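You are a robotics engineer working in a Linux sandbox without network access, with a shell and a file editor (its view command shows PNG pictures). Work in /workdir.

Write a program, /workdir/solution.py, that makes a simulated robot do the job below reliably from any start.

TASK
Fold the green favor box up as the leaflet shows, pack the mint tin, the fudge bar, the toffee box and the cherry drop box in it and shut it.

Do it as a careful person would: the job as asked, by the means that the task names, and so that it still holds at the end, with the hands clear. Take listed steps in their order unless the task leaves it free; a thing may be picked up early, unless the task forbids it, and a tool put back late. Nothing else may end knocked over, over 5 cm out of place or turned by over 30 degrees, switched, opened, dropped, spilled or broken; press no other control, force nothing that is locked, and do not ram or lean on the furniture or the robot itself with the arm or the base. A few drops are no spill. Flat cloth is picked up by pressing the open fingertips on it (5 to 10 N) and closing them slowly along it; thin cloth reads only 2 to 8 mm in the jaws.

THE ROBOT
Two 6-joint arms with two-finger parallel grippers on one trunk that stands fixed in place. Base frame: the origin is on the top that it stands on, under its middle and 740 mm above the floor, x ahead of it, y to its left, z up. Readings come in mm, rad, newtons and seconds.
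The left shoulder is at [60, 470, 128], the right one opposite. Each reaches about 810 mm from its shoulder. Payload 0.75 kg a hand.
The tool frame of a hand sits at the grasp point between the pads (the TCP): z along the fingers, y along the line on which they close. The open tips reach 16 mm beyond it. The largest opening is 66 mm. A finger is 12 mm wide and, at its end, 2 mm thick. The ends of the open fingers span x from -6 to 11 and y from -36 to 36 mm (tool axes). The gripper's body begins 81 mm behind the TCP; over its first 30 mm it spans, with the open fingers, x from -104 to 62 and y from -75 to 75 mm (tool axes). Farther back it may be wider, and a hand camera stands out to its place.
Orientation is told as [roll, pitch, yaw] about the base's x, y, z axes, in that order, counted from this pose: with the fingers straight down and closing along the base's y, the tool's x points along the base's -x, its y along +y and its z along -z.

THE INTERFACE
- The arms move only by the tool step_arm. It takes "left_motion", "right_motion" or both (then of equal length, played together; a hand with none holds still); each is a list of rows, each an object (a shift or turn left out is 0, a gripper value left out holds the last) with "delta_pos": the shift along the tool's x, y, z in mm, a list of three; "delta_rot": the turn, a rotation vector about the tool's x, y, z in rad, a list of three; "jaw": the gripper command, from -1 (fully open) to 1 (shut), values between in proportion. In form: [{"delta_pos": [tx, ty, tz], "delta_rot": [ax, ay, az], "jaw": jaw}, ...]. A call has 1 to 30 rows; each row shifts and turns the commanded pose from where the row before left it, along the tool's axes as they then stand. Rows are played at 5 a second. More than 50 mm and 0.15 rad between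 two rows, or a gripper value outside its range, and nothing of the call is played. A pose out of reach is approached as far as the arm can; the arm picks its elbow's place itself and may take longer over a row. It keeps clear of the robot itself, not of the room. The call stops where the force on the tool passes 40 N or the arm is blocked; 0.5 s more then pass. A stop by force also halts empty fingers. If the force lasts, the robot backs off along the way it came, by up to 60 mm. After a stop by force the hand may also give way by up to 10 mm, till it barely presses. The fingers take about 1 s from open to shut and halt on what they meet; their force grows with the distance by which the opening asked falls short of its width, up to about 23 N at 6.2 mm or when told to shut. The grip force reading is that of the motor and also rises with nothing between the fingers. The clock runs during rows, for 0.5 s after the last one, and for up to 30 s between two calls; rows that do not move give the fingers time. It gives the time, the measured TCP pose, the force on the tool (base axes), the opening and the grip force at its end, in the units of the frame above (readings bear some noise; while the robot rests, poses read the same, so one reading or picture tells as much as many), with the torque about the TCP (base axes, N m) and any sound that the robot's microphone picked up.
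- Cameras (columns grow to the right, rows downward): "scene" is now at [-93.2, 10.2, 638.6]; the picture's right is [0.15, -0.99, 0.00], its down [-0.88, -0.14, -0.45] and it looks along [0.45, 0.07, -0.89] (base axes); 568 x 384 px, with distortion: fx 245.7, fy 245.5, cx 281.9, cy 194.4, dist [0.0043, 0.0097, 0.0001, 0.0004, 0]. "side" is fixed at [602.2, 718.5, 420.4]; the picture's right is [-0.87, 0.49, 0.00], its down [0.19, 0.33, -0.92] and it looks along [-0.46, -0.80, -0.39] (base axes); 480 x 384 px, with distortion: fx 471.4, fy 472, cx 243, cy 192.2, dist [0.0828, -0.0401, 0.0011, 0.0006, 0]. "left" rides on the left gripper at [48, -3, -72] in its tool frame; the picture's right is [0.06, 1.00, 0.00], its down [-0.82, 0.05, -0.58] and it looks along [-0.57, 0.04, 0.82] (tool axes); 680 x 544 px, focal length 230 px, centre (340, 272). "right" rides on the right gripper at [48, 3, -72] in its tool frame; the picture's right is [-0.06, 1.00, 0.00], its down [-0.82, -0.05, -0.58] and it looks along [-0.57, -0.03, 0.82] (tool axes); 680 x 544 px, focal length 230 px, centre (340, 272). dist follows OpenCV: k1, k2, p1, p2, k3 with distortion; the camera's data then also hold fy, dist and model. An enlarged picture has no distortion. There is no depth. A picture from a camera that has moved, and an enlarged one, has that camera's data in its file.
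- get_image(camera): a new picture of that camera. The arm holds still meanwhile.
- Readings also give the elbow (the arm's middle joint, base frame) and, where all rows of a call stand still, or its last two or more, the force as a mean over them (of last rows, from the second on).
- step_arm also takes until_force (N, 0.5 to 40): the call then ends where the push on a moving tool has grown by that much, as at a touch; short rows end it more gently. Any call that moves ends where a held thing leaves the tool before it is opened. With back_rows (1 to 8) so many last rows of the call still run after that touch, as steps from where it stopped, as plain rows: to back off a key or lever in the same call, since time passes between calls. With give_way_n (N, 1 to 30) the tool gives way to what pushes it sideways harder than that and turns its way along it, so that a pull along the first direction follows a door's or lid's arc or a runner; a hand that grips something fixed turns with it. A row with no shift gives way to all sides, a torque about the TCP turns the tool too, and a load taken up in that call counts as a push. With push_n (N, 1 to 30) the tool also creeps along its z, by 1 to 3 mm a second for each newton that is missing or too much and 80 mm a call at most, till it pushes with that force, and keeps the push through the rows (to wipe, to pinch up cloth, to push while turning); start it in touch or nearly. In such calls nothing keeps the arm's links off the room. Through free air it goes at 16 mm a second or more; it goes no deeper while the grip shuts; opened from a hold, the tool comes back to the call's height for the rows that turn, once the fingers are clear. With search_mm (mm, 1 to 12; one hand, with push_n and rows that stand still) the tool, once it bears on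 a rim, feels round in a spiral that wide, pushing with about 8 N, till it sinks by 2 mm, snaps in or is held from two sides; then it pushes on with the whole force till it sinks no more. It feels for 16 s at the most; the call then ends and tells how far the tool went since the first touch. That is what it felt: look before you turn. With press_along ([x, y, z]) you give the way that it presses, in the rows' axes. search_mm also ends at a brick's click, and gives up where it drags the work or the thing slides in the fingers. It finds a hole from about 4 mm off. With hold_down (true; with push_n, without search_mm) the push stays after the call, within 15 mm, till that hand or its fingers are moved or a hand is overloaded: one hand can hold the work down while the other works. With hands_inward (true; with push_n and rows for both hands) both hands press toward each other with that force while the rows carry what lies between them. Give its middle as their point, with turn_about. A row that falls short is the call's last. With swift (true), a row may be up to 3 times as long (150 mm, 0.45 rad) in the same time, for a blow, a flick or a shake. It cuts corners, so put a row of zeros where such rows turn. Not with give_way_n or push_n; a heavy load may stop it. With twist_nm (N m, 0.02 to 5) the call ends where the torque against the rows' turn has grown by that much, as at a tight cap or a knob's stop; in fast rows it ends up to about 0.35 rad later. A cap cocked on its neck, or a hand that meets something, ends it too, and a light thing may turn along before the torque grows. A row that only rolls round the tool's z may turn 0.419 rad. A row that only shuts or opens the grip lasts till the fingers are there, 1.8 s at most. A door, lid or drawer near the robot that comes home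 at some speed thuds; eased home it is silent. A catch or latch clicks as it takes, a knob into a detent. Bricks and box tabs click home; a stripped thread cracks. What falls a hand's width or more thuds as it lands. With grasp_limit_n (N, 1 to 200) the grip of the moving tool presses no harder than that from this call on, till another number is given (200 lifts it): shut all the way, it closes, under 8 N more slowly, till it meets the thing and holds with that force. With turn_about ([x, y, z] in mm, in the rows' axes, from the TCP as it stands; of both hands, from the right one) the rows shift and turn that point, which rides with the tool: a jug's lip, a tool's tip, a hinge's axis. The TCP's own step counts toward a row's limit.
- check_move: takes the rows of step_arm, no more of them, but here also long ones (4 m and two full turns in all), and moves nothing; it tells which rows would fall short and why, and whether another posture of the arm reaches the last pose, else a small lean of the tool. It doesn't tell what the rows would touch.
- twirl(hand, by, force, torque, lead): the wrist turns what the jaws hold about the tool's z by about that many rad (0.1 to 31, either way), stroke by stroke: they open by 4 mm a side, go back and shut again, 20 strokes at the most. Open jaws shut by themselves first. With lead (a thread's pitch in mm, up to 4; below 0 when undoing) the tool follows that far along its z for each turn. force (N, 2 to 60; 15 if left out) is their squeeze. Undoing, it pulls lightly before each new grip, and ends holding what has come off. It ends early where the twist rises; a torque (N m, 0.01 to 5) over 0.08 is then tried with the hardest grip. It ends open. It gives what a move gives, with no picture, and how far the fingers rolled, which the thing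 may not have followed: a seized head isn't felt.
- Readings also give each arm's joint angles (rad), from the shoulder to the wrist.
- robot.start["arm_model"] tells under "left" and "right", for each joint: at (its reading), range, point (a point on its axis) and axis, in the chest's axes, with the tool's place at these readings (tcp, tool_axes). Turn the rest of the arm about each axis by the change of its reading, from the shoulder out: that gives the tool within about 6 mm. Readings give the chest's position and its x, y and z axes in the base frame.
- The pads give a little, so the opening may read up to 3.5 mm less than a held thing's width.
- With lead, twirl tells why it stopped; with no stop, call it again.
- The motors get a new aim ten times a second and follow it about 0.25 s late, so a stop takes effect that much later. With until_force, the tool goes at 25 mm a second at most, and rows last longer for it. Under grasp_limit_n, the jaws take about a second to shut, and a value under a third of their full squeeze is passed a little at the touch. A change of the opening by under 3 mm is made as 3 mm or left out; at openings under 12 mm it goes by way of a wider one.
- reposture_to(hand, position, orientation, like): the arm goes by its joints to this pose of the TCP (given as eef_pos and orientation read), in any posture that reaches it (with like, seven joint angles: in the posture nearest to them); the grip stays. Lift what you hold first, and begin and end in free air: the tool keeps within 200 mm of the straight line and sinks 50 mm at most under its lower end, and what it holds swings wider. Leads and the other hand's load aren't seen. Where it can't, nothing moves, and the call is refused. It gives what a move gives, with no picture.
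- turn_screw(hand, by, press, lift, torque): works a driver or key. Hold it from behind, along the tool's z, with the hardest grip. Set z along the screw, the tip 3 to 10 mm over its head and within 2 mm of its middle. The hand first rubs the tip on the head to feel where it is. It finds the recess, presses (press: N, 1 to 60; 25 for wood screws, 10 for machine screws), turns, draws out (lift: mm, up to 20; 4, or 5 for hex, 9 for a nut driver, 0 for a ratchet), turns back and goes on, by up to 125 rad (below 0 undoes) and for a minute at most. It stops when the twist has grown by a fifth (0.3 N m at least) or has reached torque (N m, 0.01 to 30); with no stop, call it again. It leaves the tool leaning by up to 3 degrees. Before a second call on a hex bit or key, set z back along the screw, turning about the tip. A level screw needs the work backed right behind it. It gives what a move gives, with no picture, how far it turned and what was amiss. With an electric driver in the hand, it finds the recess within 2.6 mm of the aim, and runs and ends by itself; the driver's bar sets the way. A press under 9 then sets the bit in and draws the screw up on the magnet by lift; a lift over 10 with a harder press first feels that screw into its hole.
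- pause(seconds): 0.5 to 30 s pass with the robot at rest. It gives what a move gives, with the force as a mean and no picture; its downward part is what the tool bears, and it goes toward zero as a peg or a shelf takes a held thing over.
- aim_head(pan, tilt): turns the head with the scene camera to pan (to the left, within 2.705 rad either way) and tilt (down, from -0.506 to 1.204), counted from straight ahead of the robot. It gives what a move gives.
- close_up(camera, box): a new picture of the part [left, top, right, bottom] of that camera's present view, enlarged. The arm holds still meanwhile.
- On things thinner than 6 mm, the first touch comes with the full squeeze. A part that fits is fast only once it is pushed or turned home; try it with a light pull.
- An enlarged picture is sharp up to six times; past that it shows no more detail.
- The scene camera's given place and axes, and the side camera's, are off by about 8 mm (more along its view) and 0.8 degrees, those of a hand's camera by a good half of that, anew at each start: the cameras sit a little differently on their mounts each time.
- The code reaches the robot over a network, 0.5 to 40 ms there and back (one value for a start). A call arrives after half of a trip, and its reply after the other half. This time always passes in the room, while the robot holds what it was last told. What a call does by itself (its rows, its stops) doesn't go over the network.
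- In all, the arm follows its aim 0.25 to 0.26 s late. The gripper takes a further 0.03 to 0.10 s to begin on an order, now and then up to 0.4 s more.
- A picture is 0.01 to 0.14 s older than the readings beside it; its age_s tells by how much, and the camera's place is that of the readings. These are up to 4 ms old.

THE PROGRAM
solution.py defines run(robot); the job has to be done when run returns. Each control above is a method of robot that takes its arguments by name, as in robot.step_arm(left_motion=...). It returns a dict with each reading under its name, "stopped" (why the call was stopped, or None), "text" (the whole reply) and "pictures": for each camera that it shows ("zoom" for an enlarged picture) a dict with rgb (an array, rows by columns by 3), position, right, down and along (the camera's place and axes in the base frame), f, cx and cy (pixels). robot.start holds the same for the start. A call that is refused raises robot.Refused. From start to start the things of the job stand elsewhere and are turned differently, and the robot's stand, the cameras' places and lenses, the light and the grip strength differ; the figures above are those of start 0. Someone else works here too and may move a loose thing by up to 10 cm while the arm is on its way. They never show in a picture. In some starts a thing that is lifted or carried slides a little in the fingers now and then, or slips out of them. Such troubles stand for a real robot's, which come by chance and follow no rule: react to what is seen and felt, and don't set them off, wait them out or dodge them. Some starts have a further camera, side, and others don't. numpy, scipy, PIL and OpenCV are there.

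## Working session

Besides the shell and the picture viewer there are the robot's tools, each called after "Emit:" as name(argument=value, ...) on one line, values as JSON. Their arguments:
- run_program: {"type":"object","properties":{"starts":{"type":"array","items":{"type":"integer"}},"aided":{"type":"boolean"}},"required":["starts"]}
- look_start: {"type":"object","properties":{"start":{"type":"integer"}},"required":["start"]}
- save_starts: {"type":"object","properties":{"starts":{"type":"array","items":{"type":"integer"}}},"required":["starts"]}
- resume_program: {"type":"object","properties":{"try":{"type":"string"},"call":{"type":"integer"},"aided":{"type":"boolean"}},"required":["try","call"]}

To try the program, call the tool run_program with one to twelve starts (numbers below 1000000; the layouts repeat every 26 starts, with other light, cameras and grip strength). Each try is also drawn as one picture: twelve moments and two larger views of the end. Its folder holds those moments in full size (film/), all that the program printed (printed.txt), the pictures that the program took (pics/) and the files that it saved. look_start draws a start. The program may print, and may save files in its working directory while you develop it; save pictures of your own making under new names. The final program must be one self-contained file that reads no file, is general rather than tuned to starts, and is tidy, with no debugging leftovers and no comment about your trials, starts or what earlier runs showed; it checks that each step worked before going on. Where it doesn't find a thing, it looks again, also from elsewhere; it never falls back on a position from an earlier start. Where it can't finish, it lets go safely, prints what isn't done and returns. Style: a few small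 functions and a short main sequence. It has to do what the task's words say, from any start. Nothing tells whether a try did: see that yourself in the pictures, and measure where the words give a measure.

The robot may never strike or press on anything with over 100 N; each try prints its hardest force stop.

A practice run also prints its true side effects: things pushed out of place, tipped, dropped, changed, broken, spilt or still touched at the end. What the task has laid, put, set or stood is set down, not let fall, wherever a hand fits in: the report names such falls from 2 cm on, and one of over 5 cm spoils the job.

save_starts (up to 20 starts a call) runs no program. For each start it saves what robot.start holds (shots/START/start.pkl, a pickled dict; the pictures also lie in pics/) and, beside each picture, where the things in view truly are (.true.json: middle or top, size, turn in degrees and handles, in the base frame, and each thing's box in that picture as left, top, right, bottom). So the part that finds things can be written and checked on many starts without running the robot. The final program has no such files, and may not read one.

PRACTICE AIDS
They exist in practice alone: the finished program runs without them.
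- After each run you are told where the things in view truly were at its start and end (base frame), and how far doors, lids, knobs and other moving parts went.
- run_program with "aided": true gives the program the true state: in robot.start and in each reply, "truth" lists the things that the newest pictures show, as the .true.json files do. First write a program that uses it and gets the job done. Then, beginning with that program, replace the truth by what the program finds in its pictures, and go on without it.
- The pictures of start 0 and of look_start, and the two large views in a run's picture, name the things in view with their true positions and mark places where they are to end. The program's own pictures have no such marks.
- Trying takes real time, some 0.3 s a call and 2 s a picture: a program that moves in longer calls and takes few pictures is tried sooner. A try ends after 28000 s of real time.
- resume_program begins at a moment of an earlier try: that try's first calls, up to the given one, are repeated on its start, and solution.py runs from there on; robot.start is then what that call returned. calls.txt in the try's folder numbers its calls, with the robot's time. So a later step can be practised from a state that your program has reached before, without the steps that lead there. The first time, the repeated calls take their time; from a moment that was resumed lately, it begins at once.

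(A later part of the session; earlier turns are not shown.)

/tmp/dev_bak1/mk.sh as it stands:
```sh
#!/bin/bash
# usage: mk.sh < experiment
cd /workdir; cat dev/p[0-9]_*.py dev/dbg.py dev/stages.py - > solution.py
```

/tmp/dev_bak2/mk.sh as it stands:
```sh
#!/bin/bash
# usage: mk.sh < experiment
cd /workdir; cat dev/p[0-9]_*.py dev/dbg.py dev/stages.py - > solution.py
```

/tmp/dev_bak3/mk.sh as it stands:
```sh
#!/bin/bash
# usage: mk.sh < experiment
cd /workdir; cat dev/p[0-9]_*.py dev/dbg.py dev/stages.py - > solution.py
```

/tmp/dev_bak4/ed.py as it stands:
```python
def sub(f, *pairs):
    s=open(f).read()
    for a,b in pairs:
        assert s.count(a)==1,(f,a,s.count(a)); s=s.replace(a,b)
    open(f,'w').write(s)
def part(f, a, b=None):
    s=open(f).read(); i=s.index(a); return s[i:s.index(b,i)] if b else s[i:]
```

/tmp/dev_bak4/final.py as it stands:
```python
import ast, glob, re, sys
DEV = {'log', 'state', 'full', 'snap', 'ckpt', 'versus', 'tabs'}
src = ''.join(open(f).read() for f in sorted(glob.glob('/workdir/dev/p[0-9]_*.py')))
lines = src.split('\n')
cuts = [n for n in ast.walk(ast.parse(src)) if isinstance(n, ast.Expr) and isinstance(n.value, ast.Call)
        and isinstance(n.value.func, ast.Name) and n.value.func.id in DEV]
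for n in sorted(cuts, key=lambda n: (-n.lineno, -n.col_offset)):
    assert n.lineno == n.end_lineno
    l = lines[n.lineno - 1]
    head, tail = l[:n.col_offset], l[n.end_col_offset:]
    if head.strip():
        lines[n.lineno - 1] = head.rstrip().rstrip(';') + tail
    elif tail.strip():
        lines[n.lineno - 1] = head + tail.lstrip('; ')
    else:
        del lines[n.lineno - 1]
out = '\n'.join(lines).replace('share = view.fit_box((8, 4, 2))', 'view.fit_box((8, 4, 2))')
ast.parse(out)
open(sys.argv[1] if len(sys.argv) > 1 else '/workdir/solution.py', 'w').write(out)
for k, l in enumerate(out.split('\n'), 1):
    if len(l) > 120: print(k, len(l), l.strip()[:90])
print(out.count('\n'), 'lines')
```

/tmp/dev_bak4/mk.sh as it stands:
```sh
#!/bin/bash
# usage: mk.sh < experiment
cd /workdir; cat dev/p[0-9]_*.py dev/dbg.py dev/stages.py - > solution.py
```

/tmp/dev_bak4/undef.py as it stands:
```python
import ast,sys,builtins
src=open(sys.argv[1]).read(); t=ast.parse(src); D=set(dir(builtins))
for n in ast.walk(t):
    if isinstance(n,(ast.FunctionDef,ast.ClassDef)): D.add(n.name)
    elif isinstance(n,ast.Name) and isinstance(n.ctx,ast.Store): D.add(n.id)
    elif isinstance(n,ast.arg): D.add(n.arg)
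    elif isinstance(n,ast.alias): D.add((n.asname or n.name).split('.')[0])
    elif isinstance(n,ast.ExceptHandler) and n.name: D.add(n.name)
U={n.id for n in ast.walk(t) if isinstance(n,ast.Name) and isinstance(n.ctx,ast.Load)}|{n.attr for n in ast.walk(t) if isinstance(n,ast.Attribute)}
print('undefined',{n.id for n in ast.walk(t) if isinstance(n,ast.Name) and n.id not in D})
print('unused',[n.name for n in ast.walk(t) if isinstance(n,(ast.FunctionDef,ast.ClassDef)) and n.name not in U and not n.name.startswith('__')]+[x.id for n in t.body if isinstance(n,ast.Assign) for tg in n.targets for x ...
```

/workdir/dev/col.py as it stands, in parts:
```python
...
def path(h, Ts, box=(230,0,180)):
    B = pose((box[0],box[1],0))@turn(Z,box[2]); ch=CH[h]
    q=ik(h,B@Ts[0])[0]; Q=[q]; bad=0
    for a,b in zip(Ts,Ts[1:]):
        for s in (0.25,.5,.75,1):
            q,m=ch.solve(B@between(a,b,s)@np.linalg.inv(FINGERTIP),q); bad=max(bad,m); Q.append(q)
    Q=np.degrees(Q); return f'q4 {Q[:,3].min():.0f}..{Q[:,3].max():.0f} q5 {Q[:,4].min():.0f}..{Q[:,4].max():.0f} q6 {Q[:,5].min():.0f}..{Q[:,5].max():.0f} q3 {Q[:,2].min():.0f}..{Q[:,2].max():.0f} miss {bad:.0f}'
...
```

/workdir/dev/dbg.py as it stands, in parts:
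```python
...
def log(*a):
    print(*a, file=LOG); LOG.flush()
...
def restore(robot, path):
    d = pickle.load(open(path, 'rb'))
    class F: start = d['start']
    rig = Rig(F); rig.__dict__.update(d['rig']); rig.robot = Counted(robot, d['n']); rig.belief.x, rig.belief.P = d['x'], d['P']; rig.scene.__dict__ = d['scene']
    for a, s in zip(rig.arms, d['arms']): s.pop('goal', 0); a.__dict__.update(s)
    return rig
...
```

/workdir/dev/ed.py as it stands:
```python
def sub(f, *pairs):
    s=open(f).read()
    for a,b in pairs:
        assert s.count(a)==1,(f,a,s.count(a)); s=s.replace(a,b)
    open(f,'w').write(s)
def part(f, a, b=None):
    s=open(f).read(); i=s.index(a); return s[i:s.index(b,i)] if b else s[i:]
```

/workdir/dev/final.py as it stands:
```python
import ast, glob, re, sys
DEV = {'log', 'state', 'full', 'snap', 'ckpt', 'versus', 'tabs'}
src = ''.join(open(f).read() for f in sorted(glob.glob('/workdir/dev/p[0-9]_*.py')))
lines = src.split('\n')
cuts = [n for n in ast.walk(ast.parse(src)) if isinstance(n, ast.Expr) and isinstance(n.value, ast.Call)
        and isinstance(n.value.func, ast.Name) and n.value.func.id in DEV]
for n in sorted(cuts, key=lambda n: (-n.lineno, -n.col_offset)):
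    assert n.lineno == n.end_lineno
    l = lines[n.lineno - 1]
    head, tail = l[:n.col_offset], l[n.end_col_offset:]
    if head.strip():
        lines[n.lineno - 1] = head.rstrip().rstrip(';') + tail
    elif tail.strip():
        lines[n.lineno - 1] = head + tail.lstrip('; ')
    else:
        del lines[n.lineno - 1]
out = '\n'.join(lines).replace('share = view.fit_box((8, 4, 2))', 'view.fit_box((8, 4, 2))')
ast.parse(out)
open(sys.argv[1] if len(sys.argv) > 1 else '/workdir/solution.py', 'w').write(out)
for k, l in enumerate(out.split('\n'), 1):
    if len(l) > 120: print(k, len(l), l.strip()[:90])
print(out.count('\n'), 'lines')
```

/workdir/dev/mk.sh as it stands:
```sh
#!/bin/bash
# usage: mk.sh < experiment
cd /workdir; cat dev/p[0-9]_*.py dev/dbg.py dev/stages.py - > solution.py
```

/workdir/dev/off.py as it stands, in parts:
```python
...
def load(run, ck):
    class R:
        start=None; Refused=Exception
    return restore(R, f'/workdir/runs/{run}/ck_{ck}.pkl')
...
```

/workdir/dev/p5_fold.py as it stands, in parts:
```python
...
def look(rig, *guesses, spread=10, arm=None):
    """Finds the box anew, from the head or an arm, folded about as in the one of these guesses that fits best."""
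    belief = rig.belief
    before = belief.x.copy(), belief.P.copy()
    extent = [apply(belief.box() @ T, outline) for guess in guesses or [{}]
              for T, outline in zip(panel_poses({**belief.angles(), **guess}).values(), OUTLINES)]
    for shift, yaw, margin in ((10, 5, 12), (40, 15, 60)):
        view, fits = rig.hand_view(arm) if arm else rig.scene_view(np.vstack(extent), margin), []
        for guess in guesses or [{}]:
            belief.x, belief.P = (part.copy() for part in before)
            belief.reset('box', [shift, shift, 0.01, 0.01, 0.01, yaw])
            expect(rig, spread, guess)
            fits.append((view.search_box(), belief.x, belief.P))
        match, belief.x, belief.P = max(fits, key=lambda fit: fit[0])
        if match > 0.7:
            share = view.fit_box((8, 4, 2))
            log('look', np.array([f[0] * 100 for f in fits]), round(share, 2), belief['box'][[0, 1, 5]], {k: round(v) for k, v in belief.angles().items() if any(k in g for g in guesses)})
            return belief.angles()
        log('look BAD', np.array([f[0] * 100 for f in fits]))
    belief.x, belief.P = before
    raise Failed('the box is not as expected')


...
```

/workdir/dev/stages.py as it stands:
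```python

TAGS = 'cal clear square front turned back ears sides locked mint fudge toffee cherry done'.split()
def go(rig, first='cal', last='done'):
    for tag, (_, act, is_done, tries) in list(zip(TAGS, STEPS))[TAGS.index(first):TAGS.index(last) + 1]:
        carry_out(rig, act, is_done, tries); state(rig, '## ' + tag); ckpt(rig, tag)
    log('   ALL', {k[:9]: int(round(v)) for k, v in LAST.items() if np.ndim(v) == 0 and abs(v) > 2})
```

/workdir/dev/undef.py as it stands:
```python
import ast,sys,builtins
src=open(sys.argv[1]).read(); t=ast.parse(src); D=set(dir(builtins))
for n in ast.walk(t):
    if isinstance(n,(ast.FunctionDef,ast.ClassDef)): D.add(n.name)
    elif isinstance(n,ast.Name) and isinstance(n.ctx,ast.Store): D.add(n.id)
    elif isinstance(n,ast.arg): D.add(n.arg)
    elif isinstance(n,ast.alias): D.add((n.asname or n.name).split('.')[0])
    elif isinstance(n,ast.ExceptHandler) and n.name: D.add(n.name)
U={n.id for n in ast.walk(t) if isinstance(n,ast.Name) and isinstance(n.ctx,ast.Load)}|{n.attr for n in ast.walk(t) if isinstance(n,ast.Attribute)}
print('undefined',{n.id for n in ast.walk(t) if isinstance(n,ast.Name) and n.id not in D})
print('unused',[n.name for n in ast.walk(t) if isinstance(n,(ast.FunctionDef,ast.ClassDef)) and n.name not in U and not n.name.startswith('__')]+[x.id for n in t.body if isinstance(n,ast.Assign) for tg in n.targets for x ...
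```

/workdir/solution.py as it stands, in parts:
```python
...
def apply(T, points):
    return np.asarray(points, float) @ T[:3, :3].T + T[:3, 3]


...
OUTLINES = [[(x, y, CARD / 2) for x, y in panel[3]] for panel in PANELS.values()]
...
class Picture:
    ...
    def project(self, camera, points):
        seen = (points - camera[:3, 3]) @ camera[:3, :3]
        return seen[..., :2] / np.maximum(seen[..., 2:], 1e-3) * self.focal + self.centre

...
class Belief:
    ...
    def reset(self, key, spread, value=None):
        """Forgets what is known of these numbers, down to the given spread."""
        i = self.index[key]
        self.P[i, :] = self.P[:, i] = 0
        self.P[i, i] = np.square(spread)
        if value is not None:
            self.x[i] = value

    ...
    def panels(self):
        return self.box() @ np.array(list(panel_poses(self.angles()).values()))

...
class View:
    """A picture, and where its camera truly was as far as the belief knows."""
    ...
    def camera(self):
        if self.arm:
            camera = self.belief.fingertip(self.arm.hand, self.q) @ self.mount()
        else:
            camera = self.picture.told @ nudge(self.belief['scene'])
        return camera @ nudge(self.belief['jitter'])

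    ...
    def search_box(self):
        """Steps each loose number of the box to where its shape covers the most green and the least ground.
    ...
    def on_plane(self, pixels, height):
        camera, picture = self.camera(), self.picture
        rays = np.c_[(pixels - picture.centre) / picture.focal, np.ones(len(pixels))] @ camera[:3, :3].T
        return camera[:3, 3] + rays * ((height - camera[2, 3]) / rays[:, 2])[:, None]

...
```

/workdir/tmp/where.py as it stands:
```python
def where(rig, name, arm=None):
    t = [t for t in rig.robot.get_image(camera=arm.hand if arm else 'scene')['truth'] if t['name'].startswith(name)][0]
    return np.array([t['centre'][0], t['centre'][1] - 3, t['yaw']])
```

```bash
cd /workdir; ls runs/073_start46/pics | grep png | tail -30; cut -c1-150 runs/073_start46/calls.txt | tail -48
```

```text
019_left.png
020_right.png
023_left.png
024_right.png
025_zoom.png
026_scene.png
028_zoom.png
029_zoom.png
034_right.png
036_right.png
045_right.png
060_zoom.png
061_zoom.png
067_zoom.png
070_zoom.png
072_zoom.png
074_zoom.png
083_zoom.png
089_zoom.png
091_zoom.png
098_zoom.png
104_zoom.png
105_zoom.png
114_zoom.png
120_zoom.png
121_zoom.png
129_zoom.png
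135_zoom.png
136_zoom.png
144_zoom.png
78 80.3 s step_arm
79 80.3 s close_up
80 81.7 s step_arm
81 82.8 s step_arm
82 83.5 s step_arm
83 84.2 s step_arm
84 87.0 s step_arm
85 87.0 s close_up
86 91.5 s step_arm
87 92.6 s step_arm
88 93.3 s step_arm
89 94.6 s step_arm
90 94.7 s close_up
91 94.8 s close_up
92 95.7 s step_arm
93 97.0 s step_arm
94 98.1 s step_arm
95 99.2 s step_arm
96 100.2 s step_arm
97 104.2 s step_arm
98 104.2 s close_up
99 109.2 s step_arm
100 110.3 s step_arm
101 111.0 s step_arm
102 112.5 s step_arm
103 112.5 s close_up
104 112.7 s close_up
105 113.6 s step_arm
106 115.0 s step_arm
107 115.9 s step_arm
108 117.0 s step_arm
109 118.0 s step_arm
110 121.9 s step_arm
111 122.0 s close_up
112 127.2 s step_arm
113 128.3 s step_arm
114 129.1 s step_arm
115 130.4 s step_arm
116 130.4 s close_up
117 130.6 s close_up
118 131.4 s step_arm
119 132.7 s step_arm
120 133.7 s step_arm
121 134.8 s step_arm
122 135.7 s step_arm
123 139.7 s step_arm
124 139.7 s close_up
125 141.3 s step_arm
```

View /workdir/runs/073_start46/film.png

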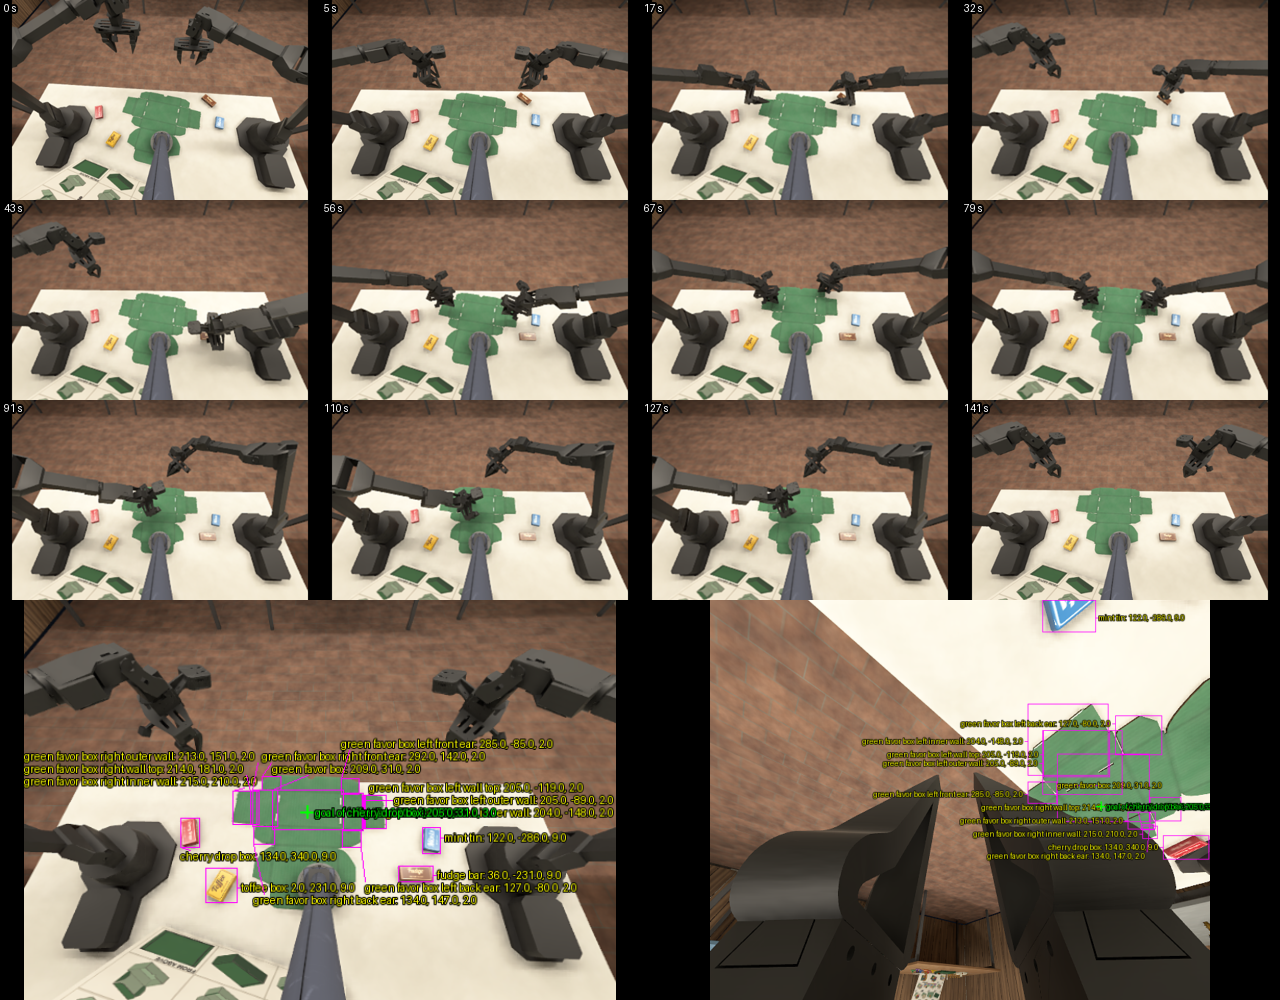

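```bash
cd /workdir; python3 - <<'E'
import cv2, numpy as np
ims=[cv2.resize(cv2.imread(f'runs/073_start46/pics/{n}_zoom.png'),(420,330)) for n in '067 070 072 074 083 089 091 098 104'.split()]
cv2.imwrite('tmp/v.png', np.vstack([np.hstack(ims[i:i+3]) for i in (0,3,6)]))
E
echo 'def experiment(robot): go(fresh(robot), "cal", "front")' | dev/mk.sh
```

```text
(no output)
```

View /workdir/tmp/v.png

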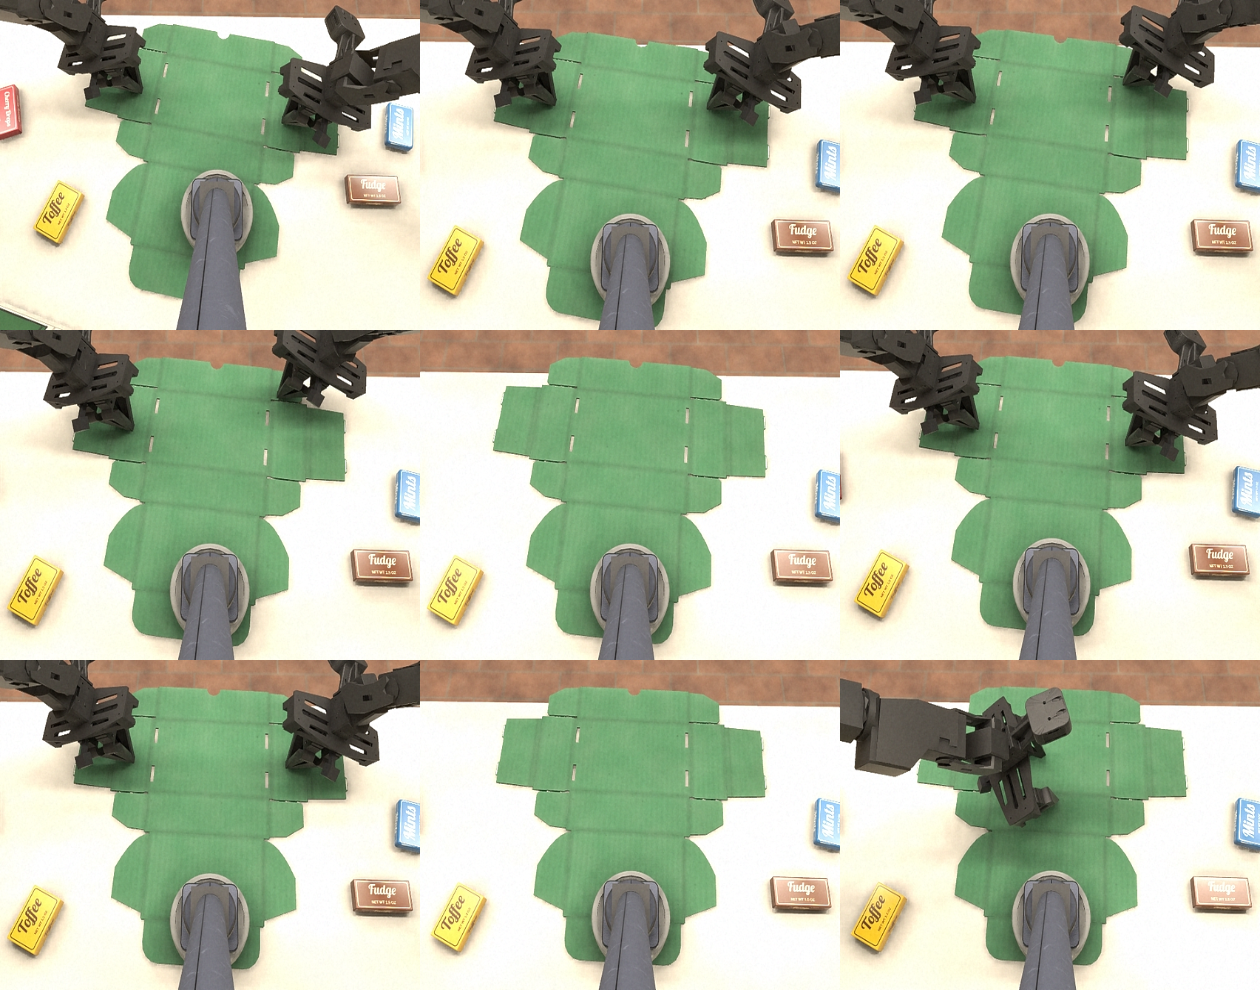

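Emit:
run_program(starts=[46], aided=true)

```text
start 46: the program ran to its end; ended at 124 s after 107 calls; force stops 0; side effects: none; picture: runs/074_start46/film.png
truly, at the start (base frame, mm): green favor box middle [162.0, 11.0, 2.0], turned 81.0 degrees; mint tin middle [122.0, -286.0, 9.0], turned -12.0 degrees; green favor box inside top [158.0, 11.0, 3.0], turned 81.0 degrees; fudge bar middle [245.0, -244.0, 9.0], turned -134.0 degrees; toffee box middle [2.0, 231.0, 9.0], turned -23.0 degrees; cherry drop box middle [134.0, 340.0, 9.0], turned -162.0 degrees; green favor box left front ear middle [222.0, -114.0, 2.0], turned to -0.0 degrees (shut 90.0, open 0.0); green favor box front wall middle [241.0, -2.0, 2.0], turned to 0.0 degrees (shut 90.0, open 0.0); green favor box left outer wall middle [143.0, -108.0, 2.0], turned to -0.0 degrees (shut 90.0, open 0.0); green favor box left wall top middle [139.0, -137.0, 2.0], turned to 0.0 degrees (shut 90.0, open 0.0); green favor box right front ear middle [258.0, 110.0, 2.0], turned to -0.0 degrees (shut 90.0, open 0.0); green favor box left inner wall middle [134.0, -166.0, 2.0], turned to 0.0 degrees (shut 90.0, open 0.0); green favor box right inner wall middle [190.0, 188.0, 2.0], turned to 0.0 degrees (shut 90.0, open 0.0); green favor box right wall top middle [186.0, 159.0, 2.0], turned to 0.0 degrees (shut 90.0, open 0.0); green favor box right outer wall middle [181.0, 129.0, 2.0], turned to -0.0 degrees (shut 90.0, open 0.0); green favor box left back ear middle [66.0, -89.0, 2.0], turned to 0.0 degrees (shut 90.0, open 0.0)
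truly, at the end (base frame, mm): green favor box middle [212.0, 28.0, 2.0], turned 88.0 degrees; mint tin middle [122.0, -286.0, 9.0], turned -12.0 degrees; green favor box inside top [208.0, 28.0, 3.0], turned 88.0 degrees; fudge bar middle [253.0, -423.0, 9.0], turned -89.0 degrees; toffee box middle [2.0, 231.0, 9.0], turned -23.0 degrees; cherry drop box middle [134.0, 340.0, 9.0], turned -162.0 degrees; green favor box right inner wall middle [217.0, 207.0, 2.0], turned to -0.0 degrees (shut 90.0, open 0.0); green favor box right wall top middle [216.0, 178.0, 2.0], turned to 0.4 degrees (shut 90.0, open 0.0); green favor box right front ear middle [294.0, 139.0, 2.0], turned to 0.0 degrees (shut 90.0, open 0.0); green favor box left inner wall middle [207.0, -151.0, 2.0], turned to -0.0 degrees (shut 90.0, open 0.0); green favor box right outer wall middle [215.0, 148.0, 2.0], turned to 0.1 degrees (shut 90.0, open 0.0); green favor box left wall top middle [207.0, -122.0, 2.0], turned to 0.2 degrees (shut 90.0, open 0.0); green favor box left front ear middle [288.0, -88.0, 2.0], turned to 0.1 degrees (shut 90.0, open 0.0); green favor box right back ear middle [136.0, 144.0, 2.0], turned to 0.4 degrees (shut 90.0, open 0.0); green favor box left outer wall middle [208.0, -92.0, 2.0], turned to 0.1 degrees (shut 90.0, open 0.0); green favor box left back ear middle [129.0, -83.0, 2.0], turned to 0.4 degrees (shut 90.0, open 0.0)
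truly, parts that move: green favor box left front ear turns from 90 (shut) to 0 (open) degrees: -0 at the start, -0 to 0.1 on the way, 0.1 at the end; green favor box front wall turns from 90 (shut) to 0 (open) degrees: 0 at the start, 0 to 0.1 on the way, 0.1 at the end; green favor box left outer wall turns from 90 (shut) to 0 (open) degrees: -0 at the start, -0 to 0.2 on the way, 0.1 at the end; green favor box left wall top turns from 90 (shut) to 0 (open) degrees: 0 at the start, 0 to 0.2 on the way, 0.2 at the end; green favor box right front ear turns from 90 (shut) to 0 (open) degrees: -0 at the start, -0 to 0.1 on the way, 0 at the end; green favor box left inner wall turns from 90 (shut) to 0 (open) degrees: 0 at the start, 0 to 0 on the way, -0 at the end; green favor box right inner wall turns from 90 (shut) to 0 (open) degrees: 0 at the start, 0 to 0 on the way, -0 at the end; green favor box right wall top turns from 90 (shut) to 0 (open) degrees: 0 at the start, 0 to 0.4 on the way, 0.4 at the end
Trouble: the box is not as expected
Trouble: the box is not as expected
Trouble: the box is not as expected
```

```bash
cd /workdir; cut -c1-230 runs/074_start46/log.txt | head -70; grep -n "log(\|versus\|state(" dev/p4_cal.py | head
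```

```text
cal 0 left 0.92 0.7 [-0.2  0.1 -0.1]
cal 0 right 0.83 0.74 [-0.2  0.1  0. ]
cal 1 left 0.86 0.59 [-0.  -0.3  0.2]
cal 1 right 0.85 0.74 [-0.1  0.   0.1]
cal 2 left 0.89 0.65 [0.  0.  0.2]
cal 2 right 0.83 0.49 [-0.1  0.1  0.1]
cal 3 left 0.64 0.73 [ 0.4 -0.2 -0.2]
cal 3 right 0.61 0.7 [ 0.3  0.5 -0.4]
cal 4 left 0.86 0.71 [ 0.6 -0.3 -0. ]
cal 4 right 0.85 0.69 [ 0.2  0.2 -0.7]
cal 5 left 0.83 0.72 [ 0.6 -0.2 -0. ]
cal 5 right 0.88 0.68 [ 0.2  0.3 -0.6]
scene [170.2   8.6  -0.   -0.    0.   -8.7] edge 310.0 [-604.  692.]
## cal   | box=162,11,2,-9,0 mint =122,-286,9,-12 fudge=245,-244,9,-134 toffe=2,231,9,-23 cherr=134,340,9,-162
CKPT cal call 24 t 29.0
  survey fudge 0.88 [ 255.8 -245.6   50.3] err [10.8 -1.6  4.3]
  survey cherr 0.93 [139.7 336.6  17.7] err [ 5.7 -3.4 -0.3]
  survey mint  0.92 [ 130.2 -286.6  167.3] err [ 8.2 -0.6 -0.7]
  survey toffe 0.97 [  8.8 226.8 157. ] err [ 6.8 -4.2 -0. ]
spot fudge bar [ 265 -420   90]
  hover fudge 0.98 [ 255.8 -243.9   46.3] err [10.8  0.1  0.3]
  hover fudge 0.93 [ 256.6 -243.5   46.1] err [11.6  0.5  0.1]
gripped  R 123,-238,5 e0,-1,-1 F0,0,5 g33 |
  in hand fudge 0.81 [ 263.6 -416.3   91.1] err [9.6 1.7 1.1]
along -2.1
down     R 158,-412,6 e-1,-1,0 F0,1,4 g33 | fudge=254,-423,9,-89
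  survey fudge 0.97 [ 264.8 -425.1   91. ] err [11.8 -2.1  0. ]
  survey cherr 0.92 [137.2 335.8  17.4] err [ 3.2 -4.2 -0.6]
  survey mint  0.91 [ 130.1 -286.7  167.5] err [ 8.1 -0.7 -0.5]
  survey toffe 0.97 [  8.9 226.8 157.2] err [ 6.9 -4.2  0.2]
## clear |
CKPT clear call 53 t 53.0
look [78.] 0.8 [170.4   8.   -8.8] {}
look [81.7] 0.76 [217.1  -1.7  -3.8] {}
look [82.8] 0.75 [226.4  -1.   -1.5] {}
look [84.6] 0.79 [227.4  -0.7  -1.4] {}
## square | box=219,1,2,-2,0
CKPT square call 68 t 70.8
look BAD [67.]
look BAD [65.1]
TROUBLE the box is not as expected
trouble  L -35,0,6 e0,0,2 F1,-5,17 g66 R 139,-32,65 e0,3,3 F-7,-5,1 g0 |
look [83.9 83.9 84.2] 0.77 [224.8   8.   -1.3] {'front': 0, 'front ear+': 0, 'front ear-': 1}
NOT DONE
look BAD [67.5]
look BAD [65.2]
TROUBLE the box is not as expected
trouble  L -35,1,6 e0,1,2 F1,-6,15 g66 R 140,-34,65 e1,1,3 F-6,-4,1 g0 | box=216,9,2,-2,0
look [84.  84.  84.3] 0.79 [222.8  16.6  -1.3] {'front': 1, 'front ear+': 0, 'front ear-': 1}
NOT DONE
look BAD [67.1]
look BAD [65.2]
TROUBLE the box is not as expected
trouble  L -35,0,6 e0,0,3 F1,-6,15 g66 R 139,-34,63 e0,1,2 F-5,-3,2 g0 | box=214,18,2,-2,0
look [84.2 84.2 84.5] 0.79 [220.1  26.2  -1.3] {'front': 0, 'front ear+': 1, 'front ear-': 0}
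NOT DONE
Traceback (most recent call last):
  File "solution.py", line 1740, in run
    try: experiment(robot)
         ~~~~~~~~~~^^^^^^^
  File "solution.py", line 1812, in experiment
    def experiment(robot): go(fresh(robot), "cal", "front")
                           ~~^^^^^^^^^^^^^^^^^^^^^^^^^^^^^^
  File "solution.py", line 1810, in go
    carry_out(rig, act, is_done, tries); state(rig, '## ' + tag); ckpt(rig, tag)
    ~~~~~~~~~^^^^^^^^^^^^^^^^^^^^^^^^^^
  File "solution.py", line 1620, in carry_out
    raise Failed(f'no success in {tries} tries')
<run_path>.Failed: no success in 3 tries

39:            log('cal', k, arm.hand, round(fingers, 2), round(blank, 2), rig.belief[arm.hand + ' tip'])
44:    log('scene', rig.belief['box'], 'edge', rig.edge, np.array(rig.ends))
```

```bash
cd /workdir; grep -n "off_leaflet" dev/*.py; python3 - <<'E'
import glob, re, collections, numpy as np
S = collections.defaultdict(list)
for f in sorted(glob.glob('runs/0[56]*_start*/log.txt')):
    last = 'cal'; k = 0
    for l in open(f):
        if l.startswith('## '): last = l.split()[1]; k = 0
        m = re.match(r'look (BAD )?\[([^\]]*)\]', l)
        if m:
            S[last, min(k, 2)].append((max(map(float, m[2].split())), f.split('/')[1])); k += 1
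for k, v in S.items():
    v.sort(); print(k, len(v), 'median', v[len(v)//2][0], 'lowest', v[:3])
E
ls runs/074_start46/pics | tail -22 | tr '\n' ' '; cat runs/074_start46/pics/$(ls runs/074_start46/pics | grep zoom.json | tail -1)
```

```text
dev/p2_see.py:232:        off_leaflet = self.on_plane(pixels, 0)[:, 0].reshape(picture.card.shape) > -50
dev/p2_see.py:233:        evidence = np.where(picture.card, 1, -1 * (picture.light > 75)) * off_leaflet
071_zoom.json 071_zoom.png 078_zoom.json 078_zoom.png 084_zoom.json 084_zoom.png 085_zoom.json 085_zoom.png 094_zoom.json 094_zoom.png 100_zoom.json 100_zoom.png 101_zoom.json 101_zoom.png 110_zoom.json 110_zoom.png 116_zoom.json 116_zoom.png 117_zoom.json 117_zoom.png 125_zoom.json 125_zoom.png {"position": [-92.0, 0.1, 638.9], "right": [0.0015, -1.0, 0.0], "down": [-0.8905, -0.0013, -0.455], "along": [0.455, 0.0007, -0.8905], "f": 615.1, "cx": 296.3, "cy": 105.0, "age_s": 0.027}Traceback (most recent call last):
  File "<stdin>", line 9, in <module>
ValueError: could not convert string to float: 'np.float64(0.868)'
```

```bash
cd /workdir; python3 - <<'E'
import glob, re, collections, numpy as np
S = collections.defaultdict(list)
for f in sorted(glob.glob('runs/0[56]*_start*/log.txt')):
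    last = 'cal'; k = 0
    for l in open(f):
        if l.startswith('## '): last = l.split()[1]; k = 0
        m = re.match(r'look (BAD )?\[([-0-9. ]*)\]', l)
        if m:
            S[last, min(k, 2)].append((max(map(float, m[2].split())), f.split('/')[1])); k += 1
for k, v in S.items():
    v.sort(); print(k, len(v), 'median', v[len(v)//2][0], 'lowest', v[:3])
E
echo '' | dev/mk.sh; cat > /tmp/t.py <<'E'
import sys, json, glob, runpy, os, cv2, numpy as np
os.chdir('/workdir/tmp'); G = runpy.run_path('/workdir/solution.py'); globals().update({k: v for k, v in G.items() if not k.startswith('__')})
class R: start = None; Refused = Exception
rig = restore(R, '/workdir/runs/074_start46/ck_square.pkl')
out = []
for n in ('078', '084', '085'):
    d = json.load(open(f'/workdir/runs/074_start46/pics/{n}_zoom.json')); d['rgb'] = cv2.imread(f'/workdir/runs/074_start46/pics/{n}_zoom.png')[..., ::-1]
    v = View(rig.belief, d); x, P = rig.belief.x.copy(), rig.belief.P.copy()
    rig.belief.reset('box', [10, 10, .01, .01, .01, 5]); print(n, v.search_box(), rig.belief['box'])
    p = v.picture; im = np.zeros_like(p.rgb); im[p.card] = (0, 160, 0); im[~p.card & (p.light > 75)] = (200, 200, 200)
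    pix = np.indices(p.card.shape)[::-1].reshape(2, -1).T; a, b, _ = v.on_plane(pix, 0).T.reshape(3, *p.card.shape)
    im[~((a > -50) & ((a > 70) | (abs(b) > 55)))] //= 2
    for T, o in zip(rig.belief.panels(), OUTLINES): cv2.polylines(im, [np.int32(p.project(v.camera(), apply(T, o)))], True, (0, 0, 255))
    out.append(cv2.resize(im, (480, 384))); rig.belief.x, rig.belief.P = x, P
cv2.imwrite('v.png', np.hstack(out))
E
python3 /tmp/t.py
```

```text
('cal', 0) 6 median 97.3 lowest [(95.0, '064_start22'), (96.9, '065_start22'), (97.1, '066_start22')]
('cal', 1) 4 median 97.9 lowest [(96.9, '064_start22'), (96.9, '066_start22'), (97.9, '053_start20')]
('clear', 0) 29 median 90.9 lowest [(82.5, '062_start22'), (83.7, '068_start38'), (84.7, '054_start4')]
('clear', 1) 29 median 92.9 lowest [(87.7, '062_start22'), (89.5, '054_start4'), (90.0, '059_start15')]
('clear', 2) 63 median 94.0 lowest [(90.3, '062_start22'), (90.8, '062_start22'), (91.1, '054_start4')]
('square', 0) 29 median 91.0 lowest [(85.7, '062_start22'), (86.4, '054_start4'), (87.0, '062_start21')]
('square', 1) 29 median 94.0 lowest [(90.0, '062_start22'), (91.3, '054_start4'), (91.5, '059_start15')]
('front', 0) 29 median 97.0 lowest [(96.0, '062_start22'), (96.4, '061_start15'), (96.5, '054_start1')]
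('turned', 0) 29 median 97.3 lowest [(94.7, '062_start22'), (95.5, '059_start15'), (95.8, '061_start15')]
('back', 0) 29 median 94.7 lowest [(92.1, '062_start22'), (92.8, '054_start4'), (93.1, '054_start1')]
('back', 1) 29 median 90.5 lowest [(85.5, '059_start17'), (85.5, '061_start17'), (88.4, '054_start5')]
('back', 2) 58 median 97.1 lowest [(95.5, '054_start1'), (95.5, '061_start15'), (95.6, '059_start15')]
('ears', 0) 29 median 97.8 lowest [(95.4, '059_start15'), (95.8, '054_start5'), (96.1, '054_start4')]
('ears', 1) 6 median 97.9 lowest [(95.5, '059_start15'), (96.7, '054_start4'), (96.8, '054_start1')]
('sides', 0) 4 median 83.3 lowest [(81.5, '054_start1'), (82.8, '054_start5'), (83.3, '054_start3')]
('wings', 0) 4 median 84.6 lowest [(84.0, '054_start1'), (84.3, '054_start4'), (84.6, '054_start3')]
('locked', 0) 24 median 96.2 lowest [(93.0, '061_start15'), (93.3, '059_start15'), (94.2, '059_start13')]
('fudge', 0) 22 median 90.8 lowest [(87.4, '062_start25'), (88.2, '059_start15'), (88.2, '062_start22')]
('cherry', 0) 22 median 90.3 lowest [(83.4, '062_start25'), (83.7, '062_start21'), (84.0, '062_start22')]
('mint', 0) 23 median 85.7 lowest [(81.6, '061_start15'), (81.7, '059_start15'), (82.0, '059_start13')]
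('toffee', 0) 21 median 84.7 lowest [(81.9, '062_start25'), (82.3, '059_start13'), (82.3, '061_start15')]
('toffee', 1) 17 median 93.2 lowest [(78.9, '058_start9'), (80.6, '058_start8'), (81.6, '058_start6')]
('locked', 1) 6 median 97.5 lowest [(94.2, '058_start9'), (94.5, '058_start6'), (94.5, '059_start16')]
('cherry', 1) 12 median 92.3 lowest [(87.9, '059_start13'), (89.0, '061_start12'), (89.3, '058_start6')]
('fudge', 1) 6 median 91.7 lowest [(88.3, '065_start22'), (90.2, '061_start17'), (90.7, '058_start7')]
('locked', 2) 15 median 97.8 lowest [(97.6, '068_start38'), (97.6, '068_start38'), (97.6, '068_start38')]
('cherry', 2) 5 median 90.4 lowest [(90.2, '059_start12'), (90.3, '059_start12'), (90.4, '059_start12')]
('ears', 2) 1 median 96.2 lowest [(96.2, '059_start15')]
('mint', 1) 4 median 92.8 lowest [(82.5, '059_start16'), (92.6, '064_start22'), (92.8, '065_start22')]
('fudge', 2) 1 median 87.9 lowest [(87.9, '062_start21')]
('square', 2) 2 median 90.1 lowest [(85.4, '062_start22'), (90.1, '062_start22')]
('mint', 2) 10 median 95.1 lowest [(-178.2, '064_start22'), (10.8, '064_start22'), (91.3, '064_start22')]
078 0.8453413806110902 [227.4  -0.7   0.   -0.   -0.   -1.4]
084 0.6704367954532623 [228.1  -2.3   0.   -0.   -0.   -1.4]
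085 0.6536354957037335 [227.7  -1.7   0.   -0.   -0.   -1.4]
```

View /workdir/tmp/v.png

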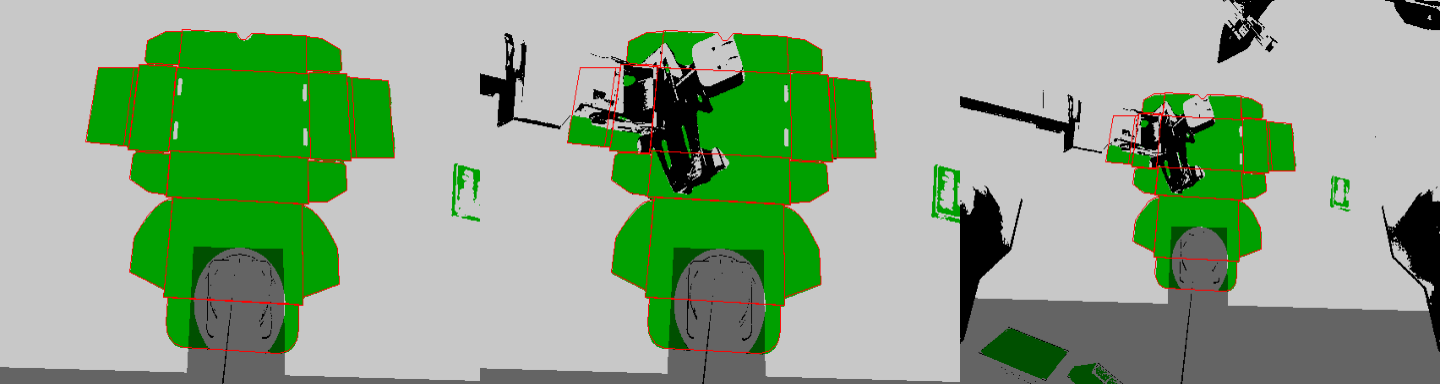

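```bash
cd /workdir; grep -n "for shift, yaw, margin\|match > 0.7" dev/*.py; python3 - <<'E'
import sys; sys.path.insert(0, 'dev')
from ed import sub
sub('dev/p2_see.py', ("""        off_leaflet = self.on_plane(pixels, 0)[:, 0].reshape(picture.card.shape) > -50
        evidence = np.where(picture.card, 1, -1 * (picture.light > 75)) * off_leaflet
""", """        x, y, _ = self.on_plane(pixels, 0).T.reshape(3, *picture.card.shape)
        leaflet, trunk = x < -50, (x < 70) & (np.abs(y) < 55)
        evidence = np.where(picture.card, 1, -1 * (picture.light > 75)) * ~(leaflet | trunk)
"""))
sub('dev/p5_fold.py', ("for shift, yaw, margin in ((10, 5, 12), (40, 15, 60)):", "for shift, yaw, margin, least in ((10, 5, 12, 0.7), (40, 15, 60, 0.6)):"),
    ("if match > 0.7:", "if match > least:"))
E
echo '' | dev/mk.sh; python3 /tmp/t.py; cat dev/ends.py; python3 dev/ends.py 073
```

```text
dev/p5_fold.py:71:    for shift, yaw, margin in ((10, 5, 12), (40, 15, 60)):
dev/p5_fold.py:79:        if match > 0.7:
078 0.9738695274339996 [227.4  -0.7   0.   -0.   -0.   -1.4]
084 0.830525097585375 [227.7  -2.    0.   -0.   -0.   -1.4]
085 0.8185340314136126 [227.4  -1.7   0.   -0.   -0.   -1.4]
import sys, glob, cv2, numpy as np
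ims=[]
for d in sorted(glob.glob('/workdir/runs/%03d_start*' % int(sys.argv[1]))):
    ps=sorted(glob.glob(d+'/pics/*.png'), key=lambda p:int(p.split('/')[-1].split('_')[0]))
    l=[p for p in ps if p.endswith('left.png')][-1]; z=[p for p in ps if p.endswith('zoom.png')]
    a=cv2.imread(l)[60:330,160:520]; a=(255*(a/255.)**.65).astype(np.uint8)
    b=cv2.imread(z[-1]); b=cv2.resize(b,(360,270)); b=(255*(b/255.)**.75).astype(np.uint8)
    cv2.putText(a,d.split('_')[-1],(4,18),0,.6,(0,0,255),2); ims.append(np.hstack([a,b]))
ims+= [0*ims[0]]*(len(ims)%2)
cv2.imwrite('/workdir/tmp/v.png', np.vstack([np.hstack(ims[i:i+2]) for i in range(0,len(ims),2)]))
```

View /workdir/tmp/v.png

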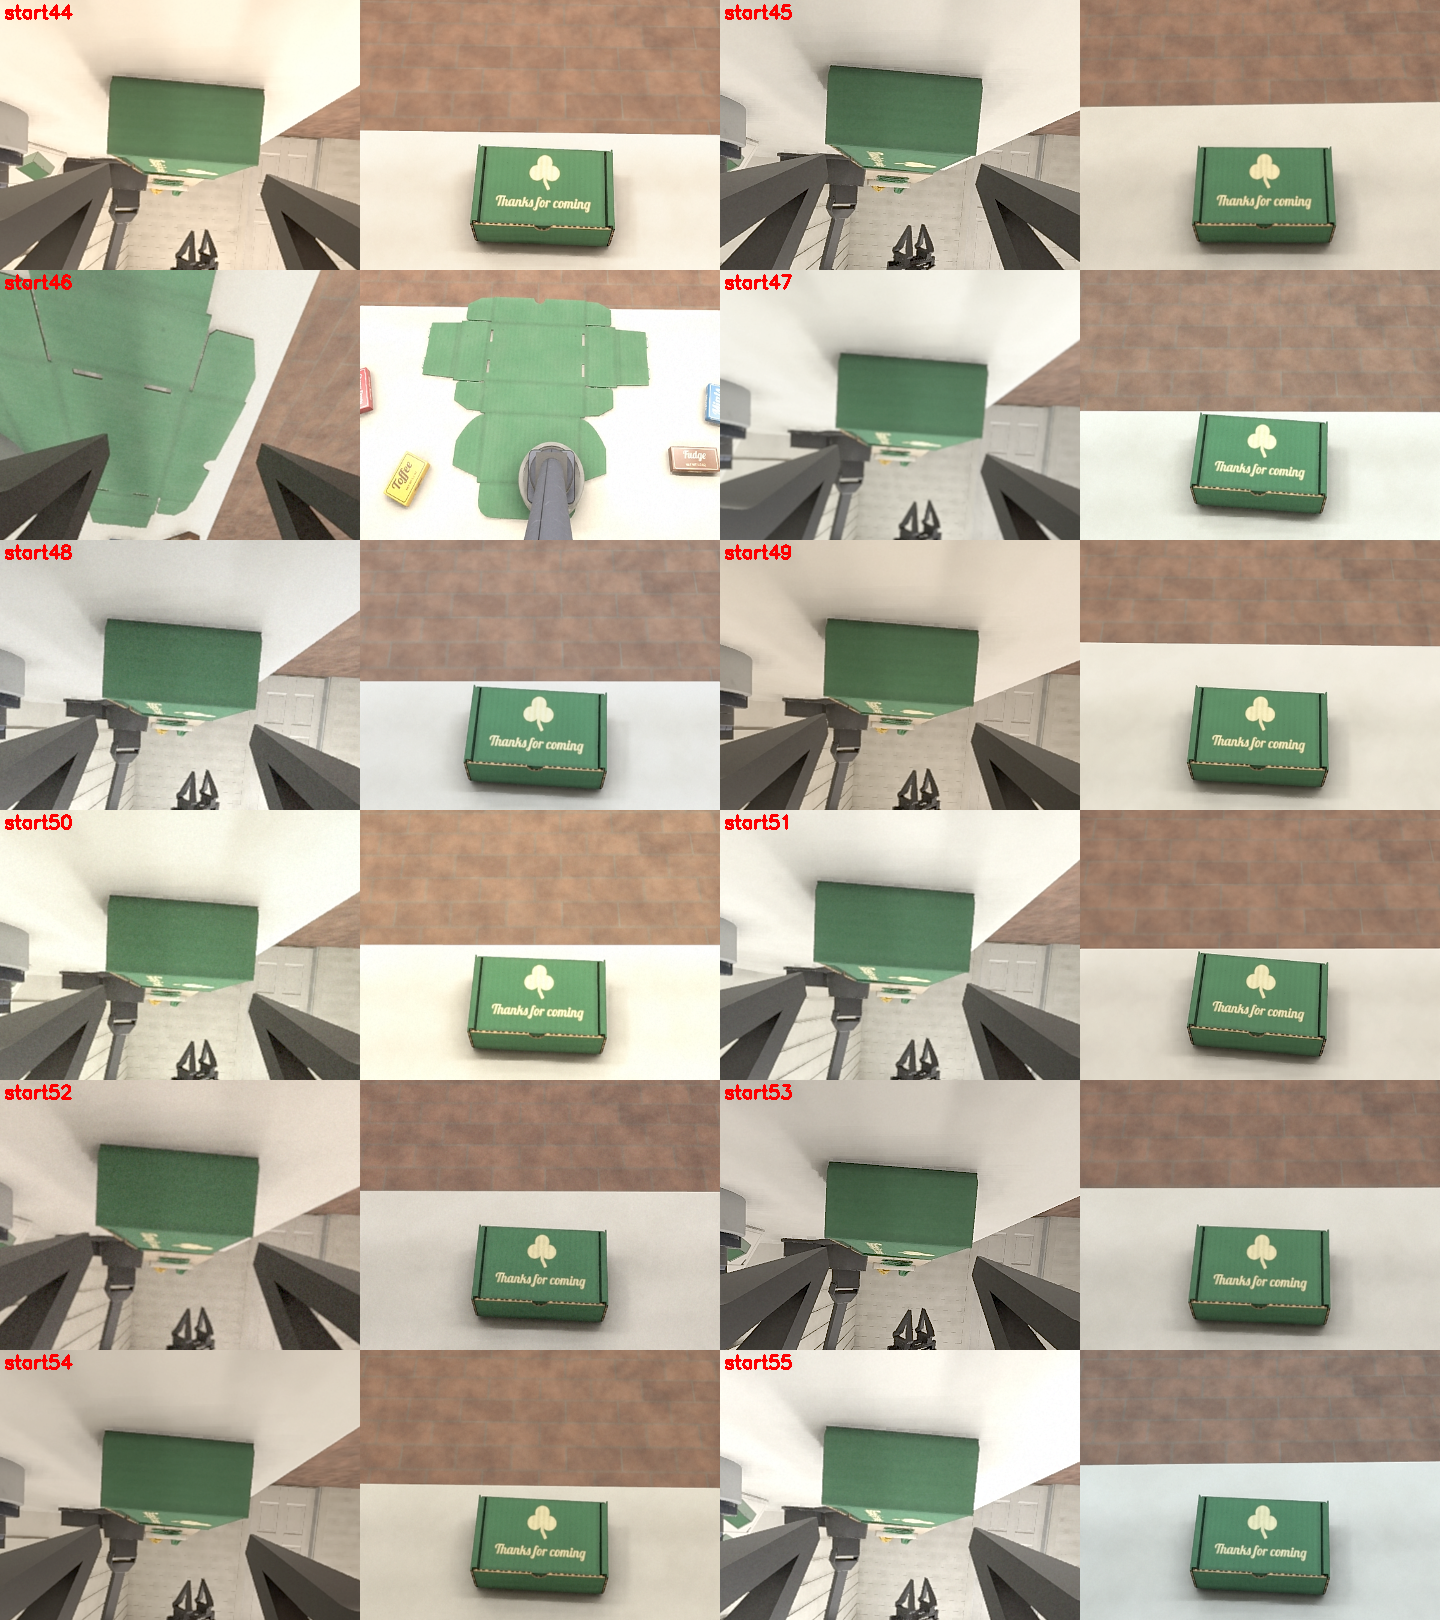

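```bash
cd /workdir; python3 dev/final.py; python3 dev/undef.py solution.py; cp solution.py /tmp/final_v4.py; diff /tmp/final_v3.py solution.py
```

```text
1639 lines
undefined set()
unused ['run']
451,452c451,453
<         off_leaflet = self.on_plane(pixels, 0)[:, 0].reshape(picture.card.shape) > -50
<         evidence = np.where(picture.card, 1, -1 * (picture.light > 75)) * off_leaflet
---
>         x, y, _ = self.on_plane(pixels, 0).T.reshape(3, *picture.card.shape)
>         leaflet, trunk = x < -50, (x < 70) & (np.abs(y) < 55)
>         evidence = np.where(picture.card, 1, -1 * (picture.light > 75)) * ~(leaflet | trunk)
850c851
<     for shift, yaw, margin in ((10, 5, 12), (40, 15, 60)):
---
>     for shift, yaw, margin, least in ((10, 5, 12, 0.7), (40, 15, 60, 0.6)):
858c859
<         if match > 0.7:
---
>         if match > least:
```

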